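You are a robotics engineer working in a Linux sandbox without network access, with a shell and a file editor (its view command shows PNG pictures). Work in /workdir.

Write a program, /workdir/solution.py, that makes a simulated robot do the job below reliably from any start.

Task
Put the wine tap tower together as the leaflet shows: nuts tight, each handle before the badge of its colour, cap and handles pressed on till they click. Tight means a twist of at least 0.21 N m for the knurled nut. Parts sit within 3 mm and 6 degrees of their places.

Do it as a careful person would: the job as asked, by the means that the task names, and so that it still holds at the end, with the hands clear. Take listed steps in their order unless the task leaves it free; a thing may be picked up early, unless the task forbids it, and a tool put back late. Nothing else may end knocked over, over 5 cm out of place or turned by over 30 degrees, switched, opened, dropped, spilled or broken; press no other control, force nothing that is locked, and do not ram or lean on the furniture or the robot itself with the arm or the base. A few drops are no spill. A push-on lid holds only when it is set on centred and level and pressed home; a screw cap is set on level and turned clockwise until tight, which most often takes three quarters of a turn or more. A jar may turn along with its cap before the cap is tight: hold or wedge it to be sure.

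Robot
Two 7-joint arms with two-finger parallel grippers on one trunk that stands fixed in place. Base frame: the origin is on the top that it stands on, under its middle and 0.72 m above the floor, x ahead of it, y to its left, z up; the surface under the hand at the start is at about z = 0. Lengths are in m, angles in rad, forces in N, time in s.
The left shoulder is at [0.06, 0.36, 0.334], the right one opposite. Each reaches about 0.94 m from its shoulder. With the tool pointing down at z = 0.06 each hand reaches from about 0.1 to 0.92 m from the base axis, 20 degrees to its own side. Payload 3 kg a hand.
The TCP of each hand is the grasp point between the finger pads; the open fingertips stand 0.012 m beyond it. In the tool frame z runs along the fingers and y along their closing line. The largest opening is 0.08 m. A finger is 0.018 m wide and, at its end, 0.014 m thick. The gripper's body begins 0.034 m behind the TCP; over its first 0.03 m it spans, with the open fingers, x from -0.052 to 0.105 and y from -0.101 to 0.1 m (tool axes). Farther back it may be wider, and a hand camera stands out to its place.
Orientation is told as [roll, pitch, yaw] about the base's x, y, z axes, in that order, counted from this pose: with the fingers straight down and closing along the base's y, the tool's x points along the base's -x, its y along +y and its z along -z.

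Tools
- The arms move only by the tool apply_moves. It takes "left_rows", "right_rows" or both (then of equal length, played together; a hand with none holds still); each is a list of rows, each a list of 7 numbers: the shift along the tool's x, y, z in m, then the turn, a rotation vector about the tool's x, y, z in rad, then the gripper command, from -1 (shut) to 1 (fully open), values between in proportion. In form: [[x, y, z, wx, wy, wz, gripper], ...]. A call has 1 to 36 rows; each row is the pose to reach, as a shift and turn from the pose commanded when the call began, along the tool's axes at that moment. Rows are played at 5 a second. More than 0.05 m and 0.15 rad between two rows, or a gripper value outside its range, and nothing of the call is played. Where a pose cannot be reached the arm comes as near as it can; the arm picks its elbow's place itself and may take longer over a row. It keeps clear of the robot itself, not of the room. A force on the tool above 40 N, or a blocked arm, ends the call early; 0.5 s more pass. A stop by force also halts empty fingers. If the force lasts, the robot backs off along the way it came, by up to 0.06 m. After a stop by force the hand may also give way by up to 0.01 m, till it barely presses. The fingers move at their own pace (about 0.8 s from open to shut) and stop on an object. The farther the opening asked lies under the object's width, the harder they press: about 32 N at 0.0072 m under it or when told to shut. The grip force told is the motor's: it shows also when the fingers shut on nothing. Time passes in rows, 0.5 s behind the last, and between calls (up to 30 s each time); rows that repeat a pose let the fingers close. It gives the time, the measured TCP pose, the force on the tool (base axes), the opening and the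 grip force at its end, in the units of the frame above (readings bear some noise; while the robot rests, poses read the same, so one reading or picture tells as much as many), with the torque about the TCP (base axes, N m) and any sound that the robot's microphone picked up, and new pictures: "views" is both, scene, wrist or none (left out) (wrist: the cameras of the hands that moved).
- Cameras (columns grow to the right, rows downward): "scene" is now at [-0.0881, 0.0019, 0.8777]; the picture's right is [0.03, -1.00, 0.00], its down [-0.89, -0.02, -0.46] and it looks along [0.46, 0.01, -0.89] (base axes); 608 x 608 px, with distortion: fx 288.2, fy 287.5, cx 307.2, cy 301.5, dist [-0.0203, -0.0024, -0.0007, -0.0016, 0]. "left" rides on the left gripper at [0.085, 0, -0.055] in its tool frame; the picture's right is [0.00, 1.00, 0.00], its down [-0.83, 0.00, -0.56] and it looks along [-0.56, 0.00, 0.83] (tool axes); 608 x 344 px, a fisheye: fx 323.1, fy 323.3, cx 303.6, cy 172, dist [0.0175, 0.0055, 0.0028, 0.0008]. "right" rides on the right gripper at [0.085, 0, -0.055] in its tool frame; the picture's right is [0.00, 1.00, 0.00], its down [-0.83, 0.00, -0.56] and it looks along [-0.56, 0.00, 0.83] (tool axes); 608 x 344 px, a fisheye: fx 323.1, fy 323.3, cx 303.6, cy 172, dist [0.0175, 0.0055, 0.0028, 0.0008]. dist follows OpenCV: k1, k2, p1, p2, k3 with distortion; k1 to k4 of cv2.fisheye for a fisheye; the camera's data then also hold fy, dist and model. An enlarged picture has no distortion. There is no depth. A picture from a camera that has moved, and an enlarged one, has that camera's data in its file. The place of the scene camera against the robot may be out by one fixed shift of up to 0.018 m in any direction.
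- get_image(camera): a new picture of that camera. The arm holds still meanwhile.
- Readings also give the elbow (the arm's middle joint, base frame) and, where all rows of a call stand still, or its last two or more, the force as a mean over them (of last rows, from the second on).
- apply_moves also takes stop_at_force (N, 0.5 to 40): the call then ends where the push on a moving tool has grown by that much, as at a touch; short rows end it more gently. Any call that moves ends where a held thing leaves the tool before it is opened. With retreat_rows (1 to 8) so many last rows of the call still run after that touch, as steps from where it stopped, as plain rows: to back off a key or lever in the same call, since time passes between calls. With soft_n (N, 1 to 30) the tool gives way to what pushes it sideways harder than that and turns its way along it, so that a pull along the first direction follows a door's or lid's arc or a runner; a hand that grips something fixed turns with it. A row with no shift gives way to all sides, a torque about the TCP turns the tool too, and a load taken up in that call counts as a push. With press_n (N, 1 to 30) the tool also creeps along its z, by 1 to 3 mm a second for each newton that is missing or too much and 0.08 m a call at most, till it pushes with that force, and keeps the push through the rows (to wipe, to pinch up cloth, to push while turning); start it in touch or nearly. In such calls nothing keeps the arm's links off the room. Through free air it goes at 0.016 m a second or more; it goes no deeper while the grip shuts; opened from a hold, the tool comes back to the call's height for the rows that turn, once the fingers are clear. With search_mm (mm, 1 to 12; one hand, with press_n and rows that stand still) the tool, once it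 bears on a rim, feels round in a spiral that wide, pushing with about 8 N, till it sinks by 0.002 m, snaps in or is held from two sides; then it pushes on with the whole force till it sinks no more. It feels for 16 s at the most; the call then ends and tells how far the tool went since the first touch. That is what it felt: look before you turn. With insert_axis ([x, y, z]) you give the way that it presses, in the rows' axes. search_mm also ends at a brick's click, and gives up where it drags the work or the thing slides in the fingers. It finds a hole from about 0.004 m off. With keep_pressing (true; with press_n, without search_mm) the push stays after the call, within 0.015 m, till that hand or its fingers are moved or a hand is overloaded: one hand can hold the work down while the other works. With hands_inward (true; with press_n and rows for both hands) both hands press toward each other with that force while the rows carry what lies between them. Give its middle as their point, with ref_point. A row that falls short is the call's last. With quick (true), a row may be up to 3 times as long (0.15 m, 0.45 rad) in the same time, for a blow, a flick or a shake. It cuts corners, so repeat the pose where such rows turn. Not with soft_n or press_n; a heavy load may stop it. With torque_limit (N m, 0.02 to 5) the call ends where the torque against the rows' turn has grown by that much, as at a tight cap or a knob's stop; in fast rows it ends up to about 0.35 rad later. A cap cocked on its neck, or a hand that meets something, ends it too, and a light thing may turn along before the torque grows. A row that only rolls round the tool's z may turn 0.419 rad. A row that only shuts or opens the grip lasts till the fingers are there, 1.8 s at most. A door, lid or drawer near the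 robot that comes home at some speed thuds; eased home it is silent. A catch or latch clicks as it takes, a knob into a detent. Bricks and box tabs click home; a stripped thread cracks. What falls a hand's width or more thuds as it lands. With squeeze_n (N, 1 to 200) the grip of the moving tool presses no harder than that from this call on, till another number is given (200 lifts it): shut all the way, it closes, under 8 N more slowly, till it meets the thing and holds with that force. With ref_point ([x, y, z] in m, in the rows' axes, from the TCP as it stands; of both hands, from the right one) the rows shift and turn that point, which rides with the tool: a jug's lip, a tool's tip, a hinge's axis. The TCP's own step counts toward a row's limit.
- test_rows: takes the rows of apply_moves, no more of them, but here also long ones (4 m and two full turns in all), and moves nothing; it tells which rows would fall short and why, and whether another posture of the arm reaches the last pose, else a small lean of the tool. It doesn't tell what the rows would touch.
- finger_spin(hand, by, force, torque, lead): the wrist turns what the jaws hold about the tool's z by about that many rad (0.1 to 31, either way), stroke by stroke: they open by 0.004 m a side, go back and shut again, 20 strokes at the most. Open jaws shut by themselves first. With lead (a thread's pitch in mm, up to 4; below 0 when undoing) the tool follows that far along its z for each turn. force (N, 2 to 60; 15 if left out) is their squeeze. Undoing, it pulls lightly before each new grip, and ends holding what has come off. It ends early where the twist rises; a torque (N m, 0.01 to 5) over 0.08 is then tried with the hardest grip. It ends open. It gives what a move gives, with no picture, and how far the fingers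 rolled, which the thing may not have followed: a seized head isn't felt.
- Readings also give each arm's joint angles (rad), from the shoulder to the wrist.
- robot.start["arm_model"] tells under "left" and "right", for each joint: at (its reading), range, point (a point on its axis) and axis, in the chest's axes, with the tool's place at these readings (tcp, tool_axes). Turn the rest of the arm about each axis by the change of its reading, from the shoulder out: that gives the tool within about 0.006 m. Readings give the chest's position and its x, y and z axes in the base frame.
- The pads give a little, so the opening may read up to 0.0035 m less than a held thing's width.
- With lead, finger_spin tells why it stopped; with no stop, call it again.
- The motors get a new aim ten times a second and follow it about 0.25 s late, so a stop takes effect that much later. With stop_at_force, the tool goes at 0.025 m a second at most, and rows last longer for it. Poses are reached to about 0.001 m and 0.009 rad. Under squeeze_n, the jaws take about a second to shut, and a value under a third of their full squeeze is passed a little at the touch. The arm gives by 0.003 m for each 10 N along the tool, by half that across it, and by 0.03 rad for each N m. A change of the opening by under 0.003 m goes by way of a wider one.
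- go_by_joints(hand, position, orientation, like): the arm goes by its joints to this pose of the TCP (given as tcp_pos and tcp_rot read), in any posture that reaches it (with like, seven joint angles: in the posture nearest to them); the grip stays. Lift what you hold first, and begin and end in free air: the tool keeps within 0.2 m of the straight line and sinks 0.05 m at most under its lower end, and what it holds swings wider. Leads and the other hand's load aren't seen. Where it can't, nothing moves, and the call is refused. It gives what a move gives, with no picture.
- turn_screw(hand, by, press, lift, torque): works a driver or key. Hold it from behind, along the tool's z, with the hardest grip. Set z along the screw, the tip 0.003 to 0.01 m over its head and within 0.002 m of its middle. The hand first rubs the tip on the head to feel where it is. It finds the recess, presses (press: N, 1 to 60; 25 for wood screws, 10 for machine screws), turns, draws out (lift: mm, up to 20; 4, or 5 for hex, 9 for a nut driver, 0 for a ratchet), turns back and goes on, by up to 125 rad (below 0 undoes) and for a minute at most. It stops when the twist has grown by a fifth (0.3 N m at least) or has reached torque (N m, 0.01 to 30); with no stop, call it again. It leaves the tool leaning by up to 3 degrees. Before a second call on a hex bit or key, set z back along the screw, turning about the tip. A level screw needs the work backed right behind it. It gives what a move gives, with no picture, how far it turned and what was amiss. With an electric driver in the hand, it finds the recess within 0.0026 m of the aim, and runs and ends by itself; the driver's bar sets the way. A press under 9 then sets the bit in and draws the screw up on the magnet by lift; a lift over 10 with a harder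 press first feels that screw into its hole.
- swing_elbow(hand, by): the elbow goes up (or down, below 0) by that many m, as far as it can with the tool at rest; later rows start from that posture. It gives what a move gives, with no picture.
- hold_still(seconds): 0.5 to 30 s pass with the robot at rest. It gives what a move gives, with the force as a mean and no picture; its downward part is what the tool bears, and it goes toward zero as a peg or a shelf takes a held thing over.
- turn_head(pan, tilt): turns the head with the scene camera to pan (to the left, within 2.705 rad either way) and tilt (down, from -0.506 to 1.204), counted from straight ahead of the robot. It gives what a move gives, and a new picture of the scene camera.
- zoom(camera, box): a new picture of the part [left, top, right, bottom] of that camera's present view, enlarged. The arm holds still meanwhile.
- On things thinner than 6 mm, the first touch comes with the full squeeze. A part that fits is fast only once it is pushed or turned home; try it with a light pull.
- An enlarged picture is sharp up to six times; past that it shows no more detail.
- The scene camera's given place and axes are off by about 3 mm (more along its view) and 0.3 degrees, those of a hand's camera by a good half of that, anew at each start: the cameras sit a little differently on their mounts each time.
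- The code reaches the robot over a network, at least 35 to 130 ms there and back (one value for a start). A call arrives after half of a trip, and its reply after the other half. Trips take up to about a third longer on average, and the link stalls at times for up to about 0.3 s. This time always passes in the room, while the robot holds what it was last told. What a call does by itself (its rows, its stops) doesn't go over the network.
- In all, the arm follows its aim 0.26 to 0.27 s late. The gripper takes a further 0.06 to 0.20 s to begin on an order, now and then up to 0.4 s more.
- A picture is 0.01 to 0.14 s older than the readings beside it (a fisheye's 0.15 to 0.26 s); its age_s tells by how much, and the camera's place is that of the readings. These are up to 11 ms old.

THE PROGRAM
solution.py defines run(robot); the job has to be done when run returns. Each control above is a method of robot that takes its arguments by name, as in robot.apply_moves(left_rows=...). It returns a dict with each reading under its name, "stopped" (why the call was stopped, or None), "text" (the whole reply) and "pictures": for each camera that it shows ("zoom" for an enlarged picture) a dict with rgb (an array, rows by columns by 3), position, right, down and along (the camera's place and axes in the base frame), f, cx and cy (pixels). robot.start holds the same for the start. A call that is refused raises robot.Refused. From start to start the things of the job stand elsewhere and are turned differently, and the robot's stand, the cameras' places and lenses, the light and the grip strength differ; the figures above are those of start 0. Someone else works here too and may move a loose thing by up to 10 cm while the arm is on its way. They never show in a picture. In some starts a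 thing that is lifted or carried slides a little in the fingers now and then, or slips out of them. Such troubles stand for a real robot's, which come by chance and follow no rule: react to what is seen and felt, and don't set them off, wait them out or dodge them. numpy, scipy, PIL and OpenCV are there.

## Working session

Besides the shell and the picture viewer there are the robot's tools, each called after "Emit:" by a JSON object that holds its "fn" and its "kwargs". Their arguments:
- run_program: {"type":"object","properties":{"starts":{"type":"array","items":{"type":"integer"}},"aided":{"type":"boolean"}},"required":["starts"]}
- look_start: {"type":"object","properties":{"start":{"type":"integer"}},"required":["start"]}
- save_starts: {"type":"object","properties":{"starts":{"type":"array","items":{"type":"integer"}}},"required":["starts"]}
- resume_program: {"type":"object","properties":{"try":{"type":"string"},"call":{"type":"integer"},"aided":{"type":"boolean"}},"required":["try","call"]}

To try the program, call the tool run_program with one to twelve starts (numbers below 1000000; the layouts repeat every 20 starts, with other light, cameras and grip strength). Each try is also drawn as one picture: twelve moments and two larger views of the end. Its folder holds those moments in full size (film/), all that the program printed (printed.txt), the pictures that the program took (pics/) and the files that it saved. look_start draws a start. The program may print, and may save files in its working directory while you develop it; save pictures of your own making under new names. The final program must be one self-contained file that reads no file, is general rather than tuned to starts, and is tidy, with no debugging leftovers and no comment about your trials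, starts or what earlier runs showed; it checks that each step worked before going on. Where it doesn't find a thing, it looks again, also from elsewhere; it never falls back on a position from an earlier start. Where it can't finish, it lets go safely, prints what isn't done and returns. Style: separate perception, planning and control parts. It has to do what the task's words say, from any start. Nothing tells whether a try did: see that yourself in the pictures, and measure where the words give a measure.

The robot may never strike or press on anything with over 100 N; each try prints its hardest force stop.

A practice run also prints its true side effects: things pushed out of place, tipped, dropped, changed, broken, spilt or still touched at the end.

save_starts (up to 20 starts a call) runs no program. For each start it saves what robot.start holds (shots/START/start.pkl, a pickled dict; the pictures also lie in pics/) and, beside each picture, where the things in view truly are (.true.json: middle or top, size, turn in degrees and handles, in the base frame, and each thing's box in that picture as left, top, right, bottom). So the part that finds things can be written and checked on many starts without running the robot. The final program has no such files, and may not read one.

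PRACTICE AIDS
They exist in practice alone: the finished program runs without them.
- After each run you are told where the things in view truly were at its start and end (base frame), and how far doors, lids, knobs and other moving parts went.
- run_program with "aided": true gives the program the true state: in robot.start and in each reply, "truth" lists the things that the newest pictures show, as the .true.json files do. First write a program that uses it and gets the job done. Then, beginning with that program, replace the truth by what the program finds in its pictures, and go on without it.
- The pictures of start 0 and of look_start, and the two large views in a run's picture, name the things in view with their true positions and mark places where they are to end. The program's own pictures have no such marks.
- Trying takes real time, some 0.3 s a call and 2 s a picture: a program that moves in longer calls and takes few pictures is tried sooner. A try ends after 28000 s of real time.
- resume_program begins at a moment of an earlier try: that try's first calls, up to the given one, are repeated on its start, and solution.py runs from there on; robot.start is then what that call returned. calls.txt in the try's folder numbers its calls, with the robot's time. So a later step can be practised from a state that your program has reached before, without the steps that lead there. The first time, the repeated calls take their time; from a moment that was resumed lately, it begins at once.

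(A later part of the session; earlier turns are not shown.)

Emit:
{"fn": "run_program", "kwargs": {"starts": [136,137,138,139,140,141,142,143,144,145,146,147]}}

```text
start 136: the program ran to its end; ended at 1404 s after 955 calls; force stops 0; side effects: none; picture: runs/044_start136/film.png
truly, at the start (base frame, m): brass lever middle [0.344, 0.448, 0.038], turned -90.0 degrees; nylon washer middle [0.3, 0.436, 0.012], turned -105.0 degrees; brass lever middle [0.344, 0.396, 0.038], turned -90.0 degrees; nylon washer middle [0.308, 0.383, 0.012], turned -96.0 degrees; brass lever middle [0.344, 0.344, 0.038], turned -90.0 degrees; nylon washer middle [0.264, 0.344, 0.02], turned -90.0 degrees; brass lever middle [0.344, 0.292, 0.038], turned -90.0 degrees; nylon washer middle [0.278, 0.296, 0.016], turned -74.0 degrees; knurled nut middle [0.24, -0.186, 0.019], turned -77.0 degrees; green handle middle [0.324, -0.296, 0.048], turned -90.0 degrees; knurled nut middle [0.241, -0.245, 0.019], turned -94.0 degrees; yellow handle middle [0.324, -0.192, 0.048], turned -90.0 degrees; knurled nut middle [0.244, -0.296, 0.019], turned -90.0 degrees; pink handle middle [0.324, -0.348, 0.048], turned -90.0 degrees; knurled nut middle [0.27, -0.358, 0.019], turned -87.0 degrees; red handle middle [0.324, -0.244, 0.048], turned -90.0 degrees
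truly, at the end (base frame, m): brass lever middle [0.334, 0.006, 0.212], turned -82.0 degrees; nylon washer middle [0.334, 0.093, 0.208], turned -107.0 degrees; brass lever middle [0.334, 0.094, 0.212], turned -84.0 degrees; nylon washer middle [0.334, 0.006, 0.208], turned -40.0 degrees; brass lever middle [0.334, 0.182, 0.212], turned -89.0 degrees; nylon washer middle [0.334, 0.182, 0.208], turned -160.0 degrees; brass lever middle [0.334, -0.082, 0.212], turned -152.0 degrees; nylon washer middle [0.334, -0.082, 0.208], turned -79.0 degrees; knurled nut middle [0.334, 0.182, 0.206], turned -84.0 degrees; green handle middle [0.334, 0.182, 0.261], turned -90.0 degrees; knurled nut middle [0.334, 0.094, 0.206], turned -107.0 degrees; yellow handle middle [0.334, 0.094, 0.261], turned -147.0 degrees; knurled nut middle [0.334, 0.006, 0.206], turned -100.0 degrees; pink handle middle [0.334, 0.006, 0.261], turned -89.0 degrees; knurled nut middle [0.334, -0.082, 0.206], turned -132.0 degrees; red handle middle [0.334, -0.082, 0.261], turned -90.0 degrees
done: the cap
done: the lever of tap 1
done: the washer of tap 1
done: the nut of tap 1
done: the lever of tap 2
done: the lever of tap 3
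done: the lever of tap 4
  the washer is no longer where it was
done: the washer of tap 2
done: the washer of tap 3
done: the washer of tap 4
done: the nut of tap 2
  the left arm cannot come down to the nut
done: the nut of tap 3
done: the nut of tap 4
done: the handle of tap 1
done: the handle of tap 2
done: the handle of tap 3
done: the handle of tap 4

start 137: the program ran to its end; ended at 1239 s after 855 calls; force stops 0; side effects: none; picture: runs/044_start137/film.png
truly, at the start (base frame, m): brass lever middle [0.344, 0.448, 0.038], turned -90.0 degrees; nylon washer middle [0.308, 0.381, 0.012], turned -75.0 degrees; brass lever middle [0.344, 0.396, 0.038], turned -90.0 degrees; nylon washer middle [0.264, 0.396, 0.02], turned -90.0 degrees; brass lever middle [0.344, 0.344, 0.038], turned -90.0 degrees; nylon washer middle [0.303, 0.301, 0.012], turned -73.0 degrees; brass lever middle [0.344, 0.292, 0.038], turned -90.0 degrees; nylon washer middle [0.264, 0.292, 0.02], turned -90.0 degrees; knurled nut middle [0.234, -0.194, 0.019], turned -91.0 degrees; green handle middle [0.324, -0.296, 0.048], turned -90.0 degrees; knurled nut middle [0.234, -0.244, 0.019], turned -92.0 degrees; yellow handle middle [0.324, -0.192, 0.048], turned -90.0 degrees; knurled nut middle [0.259, -0.293, 0.019], turned -88.0 degrees; pink handle middle [0.324, -0.348, 0.048], turned -90.0 degrees; knurled nut middle [0.249, -0.356, 0.019], turned -75.0 degrees; red handle middle [0.324, -0.244, 0.048], turned -90.0 degrees
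truly, at the end (base frame, m): brass lever middle [0.334, 0.006, 0.212], turned -89.0 degrees; nylon washer middle [0.334, 0.094, 0.208], turned -75.0 degrees; brass lever middle [0.334, 0.095, 0.212], turned -89.0 degrees; nylon washer middle [0.334, 0.182, 0.208], turned -117.0 degrees; brass lever middle [0.334, 0.182, 0.212], turned -88.0 degrees; nylon washer middle [0.335, 0.006, 0.208], turned 30.0 degrees; brass lever middle [0.334, -0.082, 0.212], turned -98.0 degrees; nylon washer middle [0.334, -0.083, 0.208], turned -170.0 degrees; knurled nut middle [0.334, 0.182, 0.206], turned -91.0 degrees; green handle middle [0.334, 0.182, 0.261], turned -90.0 degrees; knurled nut middle [0.334, 0.094, 0.206], turned -99.0 degrees; yellow handle middle [0.334, 0.095, 0.261], turned -147.0 degrees; knurled nut middle [0.334, -0.082, 0.206], turned -132.0 degrees; pink handle middle [0.334, 0.006, 0.261], turned -90.0 degrees; knurled nut middle [0.334, 0.006, 0.206], turned -126.0 degrees; red handle middle [0.334, -0.082, 0.261], turned -90.0 degrees
done: the cap
done: the lever of tap 1
done: the washer of tap 1
done: the nut of tap 1
done: the lever of tap 2
done: the lever of tap 3
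done: the lever of tap 4
done: the washer of tap 2
done: the washer of tap 3
done: the washer of tap 4
done: the nut of tap 2
  the left arm cannot come down to the nut
done: the nut of tap 3
done: the nut of tap 4
done: the handle of tap 1
done: the handle of tap 2
done: the handle of tap 3
done: the handle of tap 4

start 138: the program ran to its end; ended at 1180 s after 790 calls; force stops 0; side effects: none; picture: runs/044_start138/film.png
truly, at the start (base frame, m): brass lever middle [0.344, 0.448, 0.038], turned -90.0 degrees; nylon washer middle [0.3, 0.416, 0.012], turned -81.0 degrees; brass lever middle [0.344, 0.396, 0.038], turned -90.0 degrees; nylon washer middle [0.3, 0.363, 0.012], turned -92.0 degrees; brass lever middle [0.344, 0.344, 0.038], turned -90.0 degrees; nylon washer middle [0.264, 0.344, 0.02], turned -90.0 degrees; brass lever middle [0.344, 0.292, 0.038], turned -90.0 degrees; nylon washer middle [0.308, 0.304, 0.012], turned -76.0 degrees; knurled nut middle [0.242, -0.189, 0.019], turned -87.0 degrees; green handle middle [0.324, -0.296, 0.048], turned -90.0 degrees; knurled nut middle [0.268, -0.241, 0.019], turned -88.0 degrees; yellow handle middle [0.324, -0.192, 0.048], turned -90.0 degrees; knurled nut middle [0.244, -0.296, 0.019], turned -90.0 degrees; pink handle middle [0.324, -0.348, 0.048], turned -90.0 degrees; knurled nut middle [0.27, -0.355, 0.019], turned -66.0 degrees; red handle middle [0.324, -0.244, 0.048], turned -90.0 degrees
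truly, at the end (base frame, m): brass lever middle [0.334, 0.094, 0.212], turned -90.0 degrees; nylon washer middle [0.334, 0.094, 0.208], turned -162.0 degrees; brass lever middle [0.334, -0.082, 0.212], turned -53.0 degrees; nylon washer middle [0.333, 0.183, 0.208], turned -92.0 degrees; brass lever middle [0.334, 0.182, 0.212], turned -90.0 degrees; nylon washer middle [0.156, 0.338, 0.004], turned -90.0 degrees; brass lever middle [0.334, 0.006, 0.212], turned -68.0 degrees; nylon washer middle [0.334, 0.006, 0.208], turned -87.0 degrees; knurled nut middle [0.334, 0.182, 0.206], turned -99.0 degrees; green handle middle [0.324, -0.296, 0.048], turned -90.0 degrees; knurled nut middle [0.268, -0.241, 0.019], turned -88.0 degrees; yellow handle middle [0.324, -0.192, 0.048], turned -90.0 degrees; knurled nut middle [0.244, -0.296, 0.019], turned -90.0 degrees; pink handle middle [0.324, -0.348, 0.048], turned -90.0 degrees; knurled nut middle [0.27, -0.355, 0.019], turned -66.0 degrees; red handle middle [0.324, -0.244, 0.048], turned -90.0 degrees
done: the cap
done: the lever of tap 1
  the washer slipped out of the fingers
done: the washer of tap 1
done: the nut of tap 1
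  the lever slipped out of the fingers
done: the lever of tap 2
done: the lever of tap 3
  the lever lies otherwise than it seemed to
done: the lever of tap 4
done: the washer of tap 2
done: the washer of tap 3
  the washer is moved to a free place first
  there is no free way for the right hand
  the washer is moved to a free place first
  there is no free way for the right hand
  the washer is moved to a free place first
  there is no free way for the right hand
  the washer is moved to a free place first
  there is no free way for the right hand
  the washer is moved to a free place first
  there is no free way for the right hand
  the washer is moved to a free place first
  there is no free way for the right hand
  the washer is moved to a free place first
  there is no free way for the right hand
  the washer is moved to a free place first
  there is no free way for the right hand
  the washer is moved to a free place first
  there is no free way for the right hand
  the washer is moved to a free place first
  there is no free way for the right hand
  the washer is moved to a free place first
  there is no free way for the right hand
  the washer is moved to a free place first
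  there is no free way for the right hand
  the washer is moved to a free place first
  there is no free way for the right hand
  the washer is moved to a free place first
  there is no free way for the right hand
  the washer is moved to a free place first
  there is no free way for the right hand
  the washer is moved to a free place first
  there is no free way for the right hand
  the washer is moved to a free place first
  there is no free way for the right hand
  the washer is moved to a free place first
  there is no free way for the right hand
  the washer is moved to a free place first
  there is no free way for the right hand
  the washer is moved to a free place first
  there is no free way for the right hand
stopped: the washer could not be put on
not done: the washer of tap 4, the nut of tap 2, the nut of tap 3, the nut of tap 4, the handle of tap 1, the handle of tap 2, the handle of tap 3, the handle of tap 4

start 139: the program ran to its end; ended at 1340 s after 907 calls; force stops 0; side effects: none; picture: runs/044_start139/film.png
truly, at the start (base frame, m): brass lever middle [0.344, 0.448, 0.038], turned -90.0 degrees; nylon washer middle [0.294, 0.447, 0.012], turned -95.0 degrees; brass lever middle [0.344, 0.396, 0.038], turned -90.0 degrees; nylon washer middle [0.277, 0.402, 0.016], turned -59.0 degrees; brass lever middle [0.344, 0.344, 0.038], turned -90.0 degrees; nylon washer middle [0.3, 0.298, 0.012], turned -100.0 degrees; brass lever middle [0.344, 0.292, 0.038], turned -90.0 degrees; nylon washer middle [0.264, 0.292, 0.02], turned -90.0 degrees; knurled nut middle [0.275, -0.189, 0.019], turned -104.0 degrees; green handle middle [0.324, -0.296, 0.048], turned -90.0 degrees; knurled nut middle [0.254, -0.24, 0.019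], turned -91.0 degrees; yellow handle middle [0.324, -0.192, 0.048], turned -90.0 degrees; knurled nut middle [0.239, -0.299, 0.019], turned -88.0 degrees; pink handle middle [0.324, -0.348, 0.048], turned -90.0 degrees; knurled nut middle [0.244, -0.348, 0.019], turned -90.0 degrees; red handle middle [0.324, -0.244, 0.048], turned -90.0 degrees
truly, at the end (base frame, m): brass lever middle [0.334, 0.006, 0.212], turned -89.0 degrees; nylon washer middle [0.334, 0.006, 0.208], turned -118.0 degrees; brass lever middle [0.334, 0.094, 0.212], turned -90.0 degrees; nylon washer middle [0.334, 0.093, 0.208], turned -75.0 degrees; brass lever middle [0.334, 0.182, 0.212], turned -91.0 degrees; nylon washer middle [0.335, -0.082, 0.208], turned -124.0 degrees; brass lever middle [0.334, -0.082, 0.212], turned -90.0 degrees; nylon washer middle [0.334, 0.182, 0.208], turned -58.0 degrees; knurled nut middle [0.334, 0.094, 0.206], turned 15.0 degrees; green handle middle [0.334, 0.182, 0.261], turned -89.0 degrees; knurled nut middle [0.334, 0.182, 0.206], turned -101.0 degrees; yellow handle middle [0.334, 0.094, 0.261], turned -136.0 degrees; knurled nut middle [0.334, 0.006, 0.206], turned -101.0 degrees; pink handle middle [0.334, 0.006, 0.261], turned -90.0 degrees; knurled nut middle [0.334, -0.082, 0.206], turned 7.0 degrees; red handle middle [0.335, -0.082, 0.261], turned -89.0 degrees
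done: the cap
done: the lever of tap 1
done: the washer of tap 1
done: the nut of tap 1
done: the lever of tap 2
done: the lever of tap 3
done: the lever of tap 4
done: the washer of tap 2
done: the washer of tap 3
done: the washer of tap 4
done: the nut of tap 2
  the nut is no longer where it was
  the left arm cannot come down to the nut
done: the nut of tap 3
  the nut is no longer where it was
done: the nut of tap 4
done: the handle of tap 1
done: the handle of tap 2
done: the handle of tap 3
done: the handle of tap 4

start 140: the program ran to its end; ended at 1430 s after 940 calls; force stops 0; side effects: none; picture: runs/044_start140/film.png
truly, at the start (base frame, m): brass lever middle [0.344, 0.448, 0.038], turned -90.0 degrees; nylon washer middle [0.281, 0.437, 0.012], turned -94.0 degrees; brass lever middle [0.344, 0.396, 0.038], turned -90.0 degrees; nylon washer middle [0.284, 0.399, 0.012], turned -91.0 degrees; brass lever middle [0.344, 0.344, 0.038], turned -90.0 degrees; nylon washer middle [0.302, 0.331, 0.012], turned -107.0 degrees; brass lever middle [0.344, 0.292, 0.038], turned -90.0 degrees; nylon washer middle [0.264, 0.292, 0.02], turned -90.0 degrees; knurled nut middle [0.266, -0.184, 0.019], turned -88.0 degrees; green handle middle [0.324, -0.296, 0.048], turned -90.0 degrees; knurled nut middle [0.272, -0.242, 0.019], turned -94.0 degrees; yellow handle middle [0.324, -0.192, 0.048], turned -90.0 degrees; knurled nut middle [0.26, -0.293, 0.019], turned -84.0 degrees; pink handle middle [0.324, -0.348, 0.048], turned -90.0 degrees; knurled nut middle [0.272, -0.347, 0.019], turned -85.0 degrees; red handle middle [0.324, -0.244, 0.048], turned -90.0 degrees
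truly, at the end (base frame, m): brass lever middle [0.334, 0.006, 0.212], turned -88.0 degrees; nylon washer middle [0.334, -0.082, 0.208], turned -140.0 degrees; brass lever middle [0.334, 0.094, 0.212], turned -90.0 degrees; nylon washer middle [0.334, 0.006, 0.208], turned -92.0 degrees; brass lever middle [0.334, 0.182, 0.212], turned -79.0 degrees; nylon washer middle [0.333, 0.094, 0.208], turned -107.0 degrees; brass lever middle [0.334, -0.082, 0.212], turned -160.0 degrees; nylon washer middle [0.334, 0.182, 0.208], turned -54.0 degrees; knurled nut middle [0.334, 0.182, 0.206], turned 29.0 degrees; green handle middle [0.334, 0.182, 0.261], turned -90.0 degrees; knurled nut middle [0.334, 0.006, 0.206], turned -127.0 degrees; yellow handle middle [0.334, 0.094, 0.261], turned -159.0 degrees; knurled nut middle [0.334, 0.094, 0.206], turned -96.0 degrees; pink handle middle [0.334, 0.006, 0.261], turned -90.0 degrees; knurled nut middle [0.334, -0.082, 0.206], turned 8.0 degrees; red handle middle [0.334, -0.082, 0.261], turned -89.0 degrees
  the cap slipped out of the fingers
done: the cap
done: the lever of tap 1
done: the washer of tap 1
done: the nut of tap 1
done: the lever of tap 2
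done: the lever of tap 3
done: the lever of tap 4
done: the washer of tap 2
  the fingers did not close on the washer
done: the washer of tap 3
done: the washer of tap 4
done: the nut of tap 2
done: the nut of tap 3
done: the nut of tap 4
done: the handle of tap 1
done: the handle of tap 2
done: the handle of tap 3
done: the handle of tap 4

start 141: the program ran to its end; ended at 1227 s after 848 calls; force stops 0; side effects: none; picture: runs/044_start141/film.png
truly, at the start (base frame, m): brass lever middle [0.344, 0.448, 0.038], turned -90.0 degrees; nylon washer middle [0.284, 0.447, 0.012], turned -85.0 degrees; brass lever middle [0.344, 0.396, 0.038], turned -90.0 degrees; nylon washer middle [0.301, 0.337, 0.012], turned -108.0 degrees; brass lever middle [0.344, 0.344, 0.038], turned -90.0 degrees; nylon washer middle [0.306, 0.297, 0.012], turned -76.0 degrees; brass lever middle [0.344, 0.292, 0.038], turned -90.0 degrees; nylon washer middle [0.264, 0.292, 0.02], turned -90.0 degrees; knurled nut middle [0.233, -0.186, 0.019], turned -89.0 degrees; green handle middle [0.324, -0.296, 0.048], turned -90.0 degrees; knurled nut middle [0.262, -0.241, 0.019], turned -92.0 degrees; yellow handle middle [0.324, -0.192, 0.048], turned -90.0 degrees; knurled nut middle [0.249, -0.296, 0.019], turned -85.0 degrees; pink handle middle [0.324, -0.348, 0.048], turned -90.0 degrees; knurled nut middle [0.259, -0.352, 0.019], turned -64.0 degrees; red handle middle [0.324, -0.244, 0.048], turned -90.0 degrees
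truly, at the end (base frame, m): brass lever middle [0.334, 0.005, 0.212], turned -90.0 degrees; nylon washer middle [0.334, 0.094, 0.208], turned -166.0 degrees; brass lever middle [0.334, 0.094, 0.212], turned -89.0 degrees; nylon washer middle [0.334, 0.006, 0.208], turned -98.0 degrees; brass lever middle [0.334, 0.181, 0.212], turned -90.0 degrees; nylon washer middle [0.334, -0.082, 0.208], turned -101.0 degrees; brass lever middle [0.334, -0.082, 0.212], turned -89.0 degrees; nylon washer middle [0.334, 0.181, 0.208], turned -56.0 degrees; knurled nut middle [0.334, 0.182, 0.206], turned -101.0 degrees; green handle middle [0.334, 0.181, 0.261], turned -90.0 degrees; knurled nut middle [0.334, 0.094, 0.206], turned -102.0 degrees; yellow handle middle [0.334, 0.094, 0.261], turned -135.0 degrees; knurled nut middle [0.334, 0.006, 0.206], turned -98.0 degrees; pink handle middle [0.334, 0.005, 0.261], turned -90.0 degrees; knurled nut middle [0.334, -0.082, 0.206], turned -98.0 degrees; red handle middle [0.334, -0.082, 0.261], turned -90.0 degrees
done: the cap
done: the lever of tap 1
done: the washer of tap 1
done: the nut of tap 1
done: the lever of tap 2
done: the lever of tap 3
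done: the lever of tap 4
done: the washer of tap 2
done: the washer of tap 3
done: the washer of tap 4
  the left arm cannot come down to the nut
done: the nut of tap 2
done: the nut of tap 3
done: the nut of tap 4
done: the handle of tap 1
done: the handle of tap 2
done: the handle of tap 3
done: the handle of tap 4

start 142: the program ran to its end; ended at 1202 s after 831 calls; force stops 0; side effects: none; picture: runs/044_start142/film.png
truly, at the start (base frame, m): brass lever middle [0.344, 0.448, 0.038], turned -90.0 degrees; nylon washer middle [0.3, 0.39, 0.012], turned -89.0 degrees; brass lever middle [0.344, 0.396, 0.038], turned -90.0 degrees; nylon washer middle [0.264, 0.396, 0.02], turned -90.0 degrees; brass lever middle [0.344, 0.344, 0.038], turned -90.0 degrees; nylon washer middle [0.304, 0.333, 0.012], turned -52.0 degrees; brass lever middle [0.344, 0.292, 0.038], turned -90.0 degrees; nylon washer middle [0.264, 0.292, 0.02], turned -90.0 degrees; knurled nut middle [0.244, -0.192, 0.019], turned -90.0 degrees; green handle middle [0.324, -0.296, 0.048], turned -90.0 degrees; knurled nut middle [0.24, -0.246, 0.019], turned -92.0 degrees; yellow handle middle [0.324, -0.192, 0.048], turned -90.0 degrees; knurled nut middle [0.244, -0.299, 0.019], turned -85.0 degrees; pink handle middle [0.324, -0.348, 0.048], turned -90.0 degrees; knurled nut middle [0.24, -0.356, 0.019], turned -87.0 degrees; red handle middle [0.324, -0.244, 0.048], turned -90.0 degrees
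truly, at the end (base frame, m): brass lever middle [0.334, 0.007, 0.212], turned -89.0 degrees; nylon washer middle [0.334, 0.006, 0.208], turned -90.0 degrees; brass lever middle [0.334, 0.094, 0.212], turned -90.0 degrees; nylon washer middle [0.335, 0.182, 0.208], turned -110.0 degrees; brass lever middle [0.334, 0.182, 0.212], turned -90.0 degrees; nylon washer middle [0.334, 0.094, 0.208], turned -41.0 degrees; brass lever middle [0.334, -0.082, 0.212], turned -90.0 degrees; nylon washer middle [0.334, -0.082, 0.208], turned -170.0 degrees; knurled nut middle [0.334, 0.182, 0.206], turned -102.0 degrees; green handle middle [0.334, 0.182, 0.261], turned -90.0 degrees; knurled nut middle [0.334, 0.094, 0.206], turned -103.0 degrees; yellow handle middle [0.334, 0.094, 0.261], turned -147.0 degrees; knurled nut middle [0.334, 0.006, 0.206], turned -86.0 degrees; pink handle middle [0.334, 0.007, 0.261], turned -90.0 degrees; knurled nut middle [0.334, -0.082, 0.206], turned -142.0 degrees; red handle middle [0.334, -0.082, 0.261], turned -89.0 degrees
done: the cap
done: the lever of tap 1
done: the washer of tap 1
done: the nut of tap 1
done: the lever of tap 2
done: the lever of tap 3
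done: the lever of tap 4
done: the washer of tap 2
done: the washer of tap 3
done: the washer of tap 4
done: the nut of tap 2
done: the nut of tap 3
done: the nut of tap 4
done: the handle of tap 1
done: the handle of tap 2
done: the handle of tap 3
done: the handle of tap 4

start 143: the program ran to its end; ended at 1281 s after 896 calls; force stops 0; side effects: none; picture: runs/044_start143/film.png
truly, at the start (base frame, m): brass lever middle [0.344, 0.448, 0.038], turned -90.0 degrees; nylon washer middle [0.302, 0.39, 0.012], turned -100.0 degrees; brass lever middle [0.344, 0.396, 0.038], turned -90.0 degrees; nylon washer middle [0.264, 0.396, 0.02], turned -90.0 degrees; brass lever middle [0.344, 0.344, 0.038], turned -90.0 degrees; nylon washer middle [0.302, 0.334, 0.012], turned -96.0 degrees; brass lever middle [0.344, 0.292, 0.038], turned -90.0 degrees; nylon washer middle [0.264, 0.292, 0.02], turned -90.0 degrees; knurled nut middle [0.263, -0.187, 0.019], turned -95.0 degrees; green handle middle [0.324, -0.296, 0.048], turned -90.0 degrees; knurled nut middle [0.256, -0.243, 0.019], turned -90.0 degrees; yellow handle middle [0.324, -0.192, 0.048], turned -90.0 degrees; knurled nut middle [0.244, -0.296, 0.019], turned -90.0 degrees; pink handle middle [0.324, -0.348, 0.048], turned -90.0 degrees; knurled nut middle [0.26, -0.35, 0.019], turned -79.0 degrees; red handle middle [0.324, -0.244, 0.048], turned -90.0 degrees
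truly, at the end (base frame, m): brass lever middle [0.334, 0.006, 0.212], turned -90.0 degrees; nylon washer middle [0.334, 0.094, 0.208], turned -169.0 degrees; brass lever middle [0.334, 0.094, 0.212], turned -89.0 degrees; nylon washer middle [0.334, 0.181, 0.208], turned -112.0 degrees; brass lever middle [0.334, 0.182, 0.212], turned -83.0 degrees; nylon washer middle [0.334, 0.006, 0.208], turned -109.0 degrees; brass lever middle [0.334, -0.082, 0.212], turned -90.0 degrees; nylon washer middle [0.334, -0.082, 0.208], turned 167.0 degrees; knurled nut middle [0.334, 0.006, 0.206], turned -106.0 degrees; green handle middle [0.334, 0.182, 0.261], turned -90.0 degrees; knurled nut middle [0.334, 0.094, 0.206], turned -102.0 degrees; yellow handle middle [0.334, 0.094, 0.261], turned -147.0 degrees; knurled nut middle [0.334, 0.182, 0.206], turned -98.0 degrees; pink handle middle [0.334, 0.006, 0.261], turned -90.0 degrees; knurled nut middle [0.334, -0.082, 0.206], turned -109.0 degrees; red handle middle [0.334, -0.082, 0.261], turned -90.0 degrees
done: the cap
done: the lever of tap 1
done: the washer of tap 1
done: the nut of tap 1
done: the lever of tap 2
done: the lever of tap 3
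done: the lever of tap 4
done: the washer of tap 2
done: the washer of tap 3
done: the washer of tap 4
done: the nut of tap 2
done: the nut of tap 3
done: the nut of tap 4
done: the handle of tap 1
done: the handle of tap 2
done: the handle of tap 3
done: the handle of tap 4

start 144: the program ran to its end; ended at 1386 s after 910 calls; force stops 0; side effects: none; picture: runs/044_start144/film.png
truly, at the start (base frame, m): brass lever middle [0.344, 0.448, 0.038], turned -90.0 degrees; nylon washer middle [0.301, 0.404, 0.012], turned -80.0 degrees; brass lever middle [0.344, 0.396, 0.038], turned -90.0 degrees; nylon washer middle [0.264, 0.396, 0.02], turned -90.0 degrees; brass lever middle [0.344, 0.344, 0.038], turned -90.0 degrees; nylon washer middle [0.297, 0.355, 0.012], turned -83.0 degrees; brass lever middle [0.344, 0.292, 0.038], turned -90.0 degrees; nylon washer middle [0.298, 0.306, 0.012], turned -85.0 degrees; knurled nut middle [0.265, -0.19, 0.019], turned -83.0 degrees; green handle middle [0.324, -0.296, 0.048], turned -90.0 degrees; knurled nut middle [0.246, -0.244, 0.019], turned -87.0 degrees; yellow handle middle [0.324, -0.192, 0.048], turned -90.0 degrees; knurled nut middle [0.244, -0.296, 0.019], turned -90.0 degrees; pink handle middle [0.324, -0.348, 0.048], turned -90.0 degrees; knurled nut middle [0.235, -0.358, 0.019], turned -89.0 degrees; red handle middle [0.324, -0.244, 0.048], turned -90.0 degrees
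truly, at the end (base frame, m): brass lever middle [0.333, 0.006, 0.212], turned -78.0 degrees; nylon washer middle [0.334, 0.006, 0.208], turned -81.0 degrees; brass lever middle [0.334, 0.094, 0.212], turned -90.0 degrees; nylon washer middle [0.334, 0.182, 0.208], turned -113.0 degrees; brass lever middle [0.334, 0.182, 0.212], turned -90.0 degrees; nylon washer middle [0.334, 0.094, 0.208], turned -153.0 degrees; brass lever middle [0.334, -0.082, 0.212], turned -91.0 degrees; nylon washer middle [0.334, -0.082, 0.208], turned -155.0 degrees; knurled nut middle [0.334, 0.006, 0.206], turned -28.0 degrees; green handle middle [0.334, 0.182, 0.261], turned -90.0 degrees; knurled nut middle [0.334, 0.182, 0.206], turned -98.0 degrees; yellow handle middle [0.334, 0.094, 0.261], turned -90.0 degrees; knurled nut middle [0.334, 0.094, 0.206], turned -107.0 degrees; pink handle middle [0.333, 0.006, 0.261], turned -89.0 degrees; knurled nut middle [0.334, -0.082, 0.206], turned 13.0 degrees; red handle middle [0.334, -0.082, 0.261], turned -90.0 degrees
done: the cap
done: the lever of tap 1
done: the washer of tap 1
  the nut is no longer where it was
done: the nut of tap 1
done: the lever of tap 2
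done: the lever of tap 3
done: the lever of tap 4
done: the washer of tap 2
done: the washer of tap 3
done: the washer of tap 4
  the left arm cannot come down to the nut
done: the nut of tap 2
done: the nut of tap 3
done: the nut of tap 4
done: the handle of tap 1
done: the handle of tap 2
done: the handle of tap 3
done: the handle of tap 4

start 145: the program ran to its end; ended at 1337 s after 949 calls; force stops 0; side effects: none; picture: runs/044_start145/film.png
truly, at the start (base frame, m): brass lever middle [0.344, 0.448, 0.038], turned -90.0 degrees; nylon washer middle [0.307, 0.436, 0.012], turned -120.0 degrees; brass lever middle [0.344, 0.396, 0.038], turned -90.0 degrees; nylon washer middle [0.307, 0.337, 0.012], turned -97.0 degrees; brass lever middle [0.344, 0.344, 0.038], turned -90.0 degrees; nylon washer middle [0.266, 0.329, 0.016], turned -87.0 degrees; brass lever middle [0.344, 0.292, 0.038], turned -90.0 degrees; nylon washer middle [0.264, 0.292, 0.02], turned -90.0 degrees; knurled nut middle [0.257, -0.196, 0.019], turned -89.0 degrees; green handle middle [0.324, -0.296, 0.048], turned -90.0 degrees; knurled nut middle [0.244, -0.244, 0.019], turned -90.0 degrees; yellow handle middle [0.324, -0.192, 0.048], turned -90.0 degrees; knurled nut middle [0.249, -0.297, 0.019], turned -94.0 degrees; pink handle middle [0.324, -0.348, 0.048], turned -90.0 degrees; knurled nut middle [0.257, -0.358, 0.019], turned -84.0 degrees; red handle middle [0.324, -0.244, 0.048], turned -90.0 degrees
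truly, at the end (base frame, m): brass lever middle [0.334, 0.006, 0.212], turned -84.0 degrees; nylon washer middle [0.334, 0.094, 0.208], turned -110.0 degrees; brass lever middle [0.334, 0.094, 0.212], turned -90.0 degrees; nylon washer middle [0.334, 0.006, 0.208], turned -110.0 degrees; brass lever middle [0.334, 0.182, 0.212], turned -90.0 degrees; nylon washer middle [0.335, -0.082, 0.208], turned -9.0 degrees; brass lever middle [0.334, -0.082, 0.212], turned -91.0 degrees; nylon washer middle [0.335, 0.182, 0.208], turned -57.0 degrees; knurled nut middle [0.334, 0.006, 0.206], turned -101.0 degrees; green handle middle [0.334, 0.182, 0.261], turned -90.0 degrees; knurled nut middle [0.334, 0.094, 0.206], turned -125.0 degrees; yellow handle middle [0.334, 0.094, 0.261], turned -137.0 degrees; knurled nut middle [0.334, 0.182, 0.206], turned -121.0 degrees; pink handle middle [0.334, 0.006, 0.261], turned -90.0 degrees; knurled nut middle [0.334, -0.082, 0.206], turned -128.0 degrees; red handle middle [0.334, -0.082, 0.261], turned -89.0 degrees
done: the cap
done: the lever of tap 1
done: the washer of tap 1
done: the nut of tap 1
done: the lever of tap 2
done: the lever of tap 3
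done: the lever of tap 4
done: the washer of tap 2
done: the washer of tap 3
done: the washer of tap 4
done: the nut of tap 2
done: the nut of tap 3
done: the nut of tap 4
done: the handle of tap 1
done: the handle of tap 2
done: the handle of tap 3
done: the handle of tap 4

start 146: the program ran to its end; ended at 1398 s after 941 calls; force stops 0; side effects: none; picture: runs/044_start146/film.png
truly, at the start (base frame, m): brass lever middle [0.344, 0.448, 0.038], turned -90.0 degrees; nylon washer middle [0.292, 0.433, 0.012], turned -83.0 degrees; brass lever middle [0.344, 0.396, 0.038], turned -90.0 degrees; nylon washer middle [0.304, 0.39, 0.012], turned -97.0 degrees; brass lever middle [0.344, 0.344, 0.038], turned -90.0 degrees; nylon washer middle [0.293, 0.345, 0.012], turned -89.0 degrees; brass lever middle [0.344, 0.292, 0.038], turned -90.0 degrees; nylon washer middle [0.294, 0.305, 0.012], turned -94.0 degrees; knurled nut middle [0.257, -0.197, 0.019], turned -92.0 degrees; green handle middle [0.324, -0.296, 0.048], turned -90.0 degrees; knurled nut middle [0.266, -0.246, 0.019], turned -91.0 degrees; yellow handle middle [0.324, -0.192, 0.048], turned -90.0 degrees; knurled nut middle [0.25, -0.295, 0.019], turned -87.0 degrees; pink handle middle [0.324, -0.348, 0.048], turned -90.0 degrees; knurled nut middle [0.251, -0.351, 0.019], turned -105.0 degrees; red handle middle [0.324, -0.244, 0.048], turned -90.0 degrees
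truly, at the end (base frame, m): brass lever middle [0.334, 0.007, 0.212], turned -91.0 degrees; nylon washer middle [0.335, 0.182, 0.208], turned -84.0 degrees; brass lever middle [0.334, 0.094, 0.212], turned -90.0 degrees; nylon washer middle [0.334, 0.094, 0.208], turned -167.0 degrees; brass lever middle [0.334, 0.183, 0.212], turned -89.0 degrees; nylon washer middle [0.334, -0.082, 0.208], turned -147.0 degrees; brass lever middle [0.334, -0.082, 0.212], turned -91.0 degrees; nylon washer middle [0.334, 0.006, 0.208], turned -3.0 degrees; knurled nut middle [0.334, 0.182, 0.206], turned -103.0 degrees; green handle middle [0.334, 0.183, 0.261], turned -26.0 degrees; knurled nut middle [0.334, 0.006, 0.206], turned -126.0 degrees; yellow handle middle [0.334, 0.094, 0.261], turned -159.0 degrees; knurled nut middle [0.334, -0.082, 0.206], turned -159.0 degrees; pink handle middle [0.334, 0.007, 0.261], turned -89.0 degrees; knurled nut middle [0.334, 0.094, 0.206], turned -151.0 degrees; red handle middle [0.334, -0.082, 0.261], turned -41.0 degrees
done: the cap
done: the lever of tap 1
done: the washer of tap 1
done: the nut of tap 1
done: the lever of tap 2
done: the lever of tap 3
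done: the lever of tap 4
done: the washer of tap 2
done: the washer of tap 3
done: the washer of tap 4
done: the nut of tap 2
  the left arm cannot come down to the nut
  the nut slipped out of the fingers
done: the nut of tap 3
done: the nut of tap 4
  the green handle lies otherwise than it seemed to
  the green handle is no longer where it was
done: the handle of tap 1
done: the handle of tap 2
done: the handle of tap 3
done: the handle of tap 4

start 147: the program ran to its end; ended at 1290 s after 923 calls; force stops 0; side effects: none; picture: runs/044_start147/film.png
truly, at the start (base frame, m): brass lever middle [0.344, 0.448, 0.038], turned -90.0 degrees; nylon washer middle [0.276, 0.432, 0.012], turned -91.0 degrees; brass lever middle [0.344, 0.396, 0.038], turned -90.0 degrees; nylon washer middle [0.302, 0.359, 0.012], turned -101.0 degrees; brass lever middle [0.344, 0.344, 0.038], turned -90.0 degrees; nylon washer middle [0.264, 0.344, 0.02], turned -90.0 degrees; brass lever middle [0.344, 0.292, 0.038], turned -90.0 degrees; nylon washer middle [0.307, 0.31, 0.012], turned -69.0 degrees; knurled nut middle [0.266, -0.181, 0.019], turned -93.0 degrees; green handle middle [0.324, -0.296, 0.048], turned -90.0 degrees; knurled nut middle [0.237, -0.237, 0.019], turned -88.0 degrees; yellow handle middle [0.324, -0.192, 0.048], turned -90.0 degrees; knurled nut middle [0.242, -0.292, 0.019], turned -99.0 degrees; pink handle middle [0.324, -0.348, 0.048], turned -90.0 degrees; knurled nut middle [0.26, -0.347, 0.019], turned -92.0 degrees; red handle middle [0.324, -0.244, 0.048], turned -90.0 degrees
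truly, at the end (base frame, m): brass lever middle [0.334, 0.006, 0.212], turned -91.0 degrees; nylon washer middle [0.334, -0.082, 0.208], turned -128.0 degrees; brass lever middle [0.333, 0.094, 0.212], turned -91.0 degrees; nylon washer middle [0.333, 0.094, 0.208], turned -172.0 degrees; brass lever middle [0.334, 0.182, 0.212], turned -82.0 degrees; nylon washer middle [0.334, 0.182, 0.208], turned -159.0 degrees; brass lever middle [0.334, -0.082, 0.212], turned -91.0 degrees; nylon washer middle [0.334, 0.006, 0.208], turned -71.0 degrees; knurled nut middle [0.334, 0.006, 0.206], turned -29.0 degrees; green handle middle [0.334, 0.182, 0.261], turned -89.0 degrees; knurled nut middle [0.334, 0.182, 0.206], turned -110.0 degrees; yellow handle middle [0.333, 0.094, 0.261], turned -147.0 degrees; knurled nut middle [0.334, 0.094, 0.206], turned -111.0 degrees; pink handle middle [0.334, 0.006, 0.261], turned -90.0 degrees; knurled nut middle [0.334, -0.082, 0.206], turned -128.0 degrees; red handle middle [0.334, -0.082, 0.261], turned -90.0 degrees
done: the cap
done: the lever of tap 1
done: the washer of tap 1
done: the nut of tap 1
done: the lever of tap 2
done: the lever of tap 3
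done: the lever of tap 4
done: the washer of tap 2
done: the washer of tap 3
done: the washer of tap 4
done: the nut of tap 2
done: the nut of tap 3
done: the nut of tap 4
done: the handle of tap 1
done: the handle of tap 2
done: the handle of tap 3
done: the handle of tap 4
```

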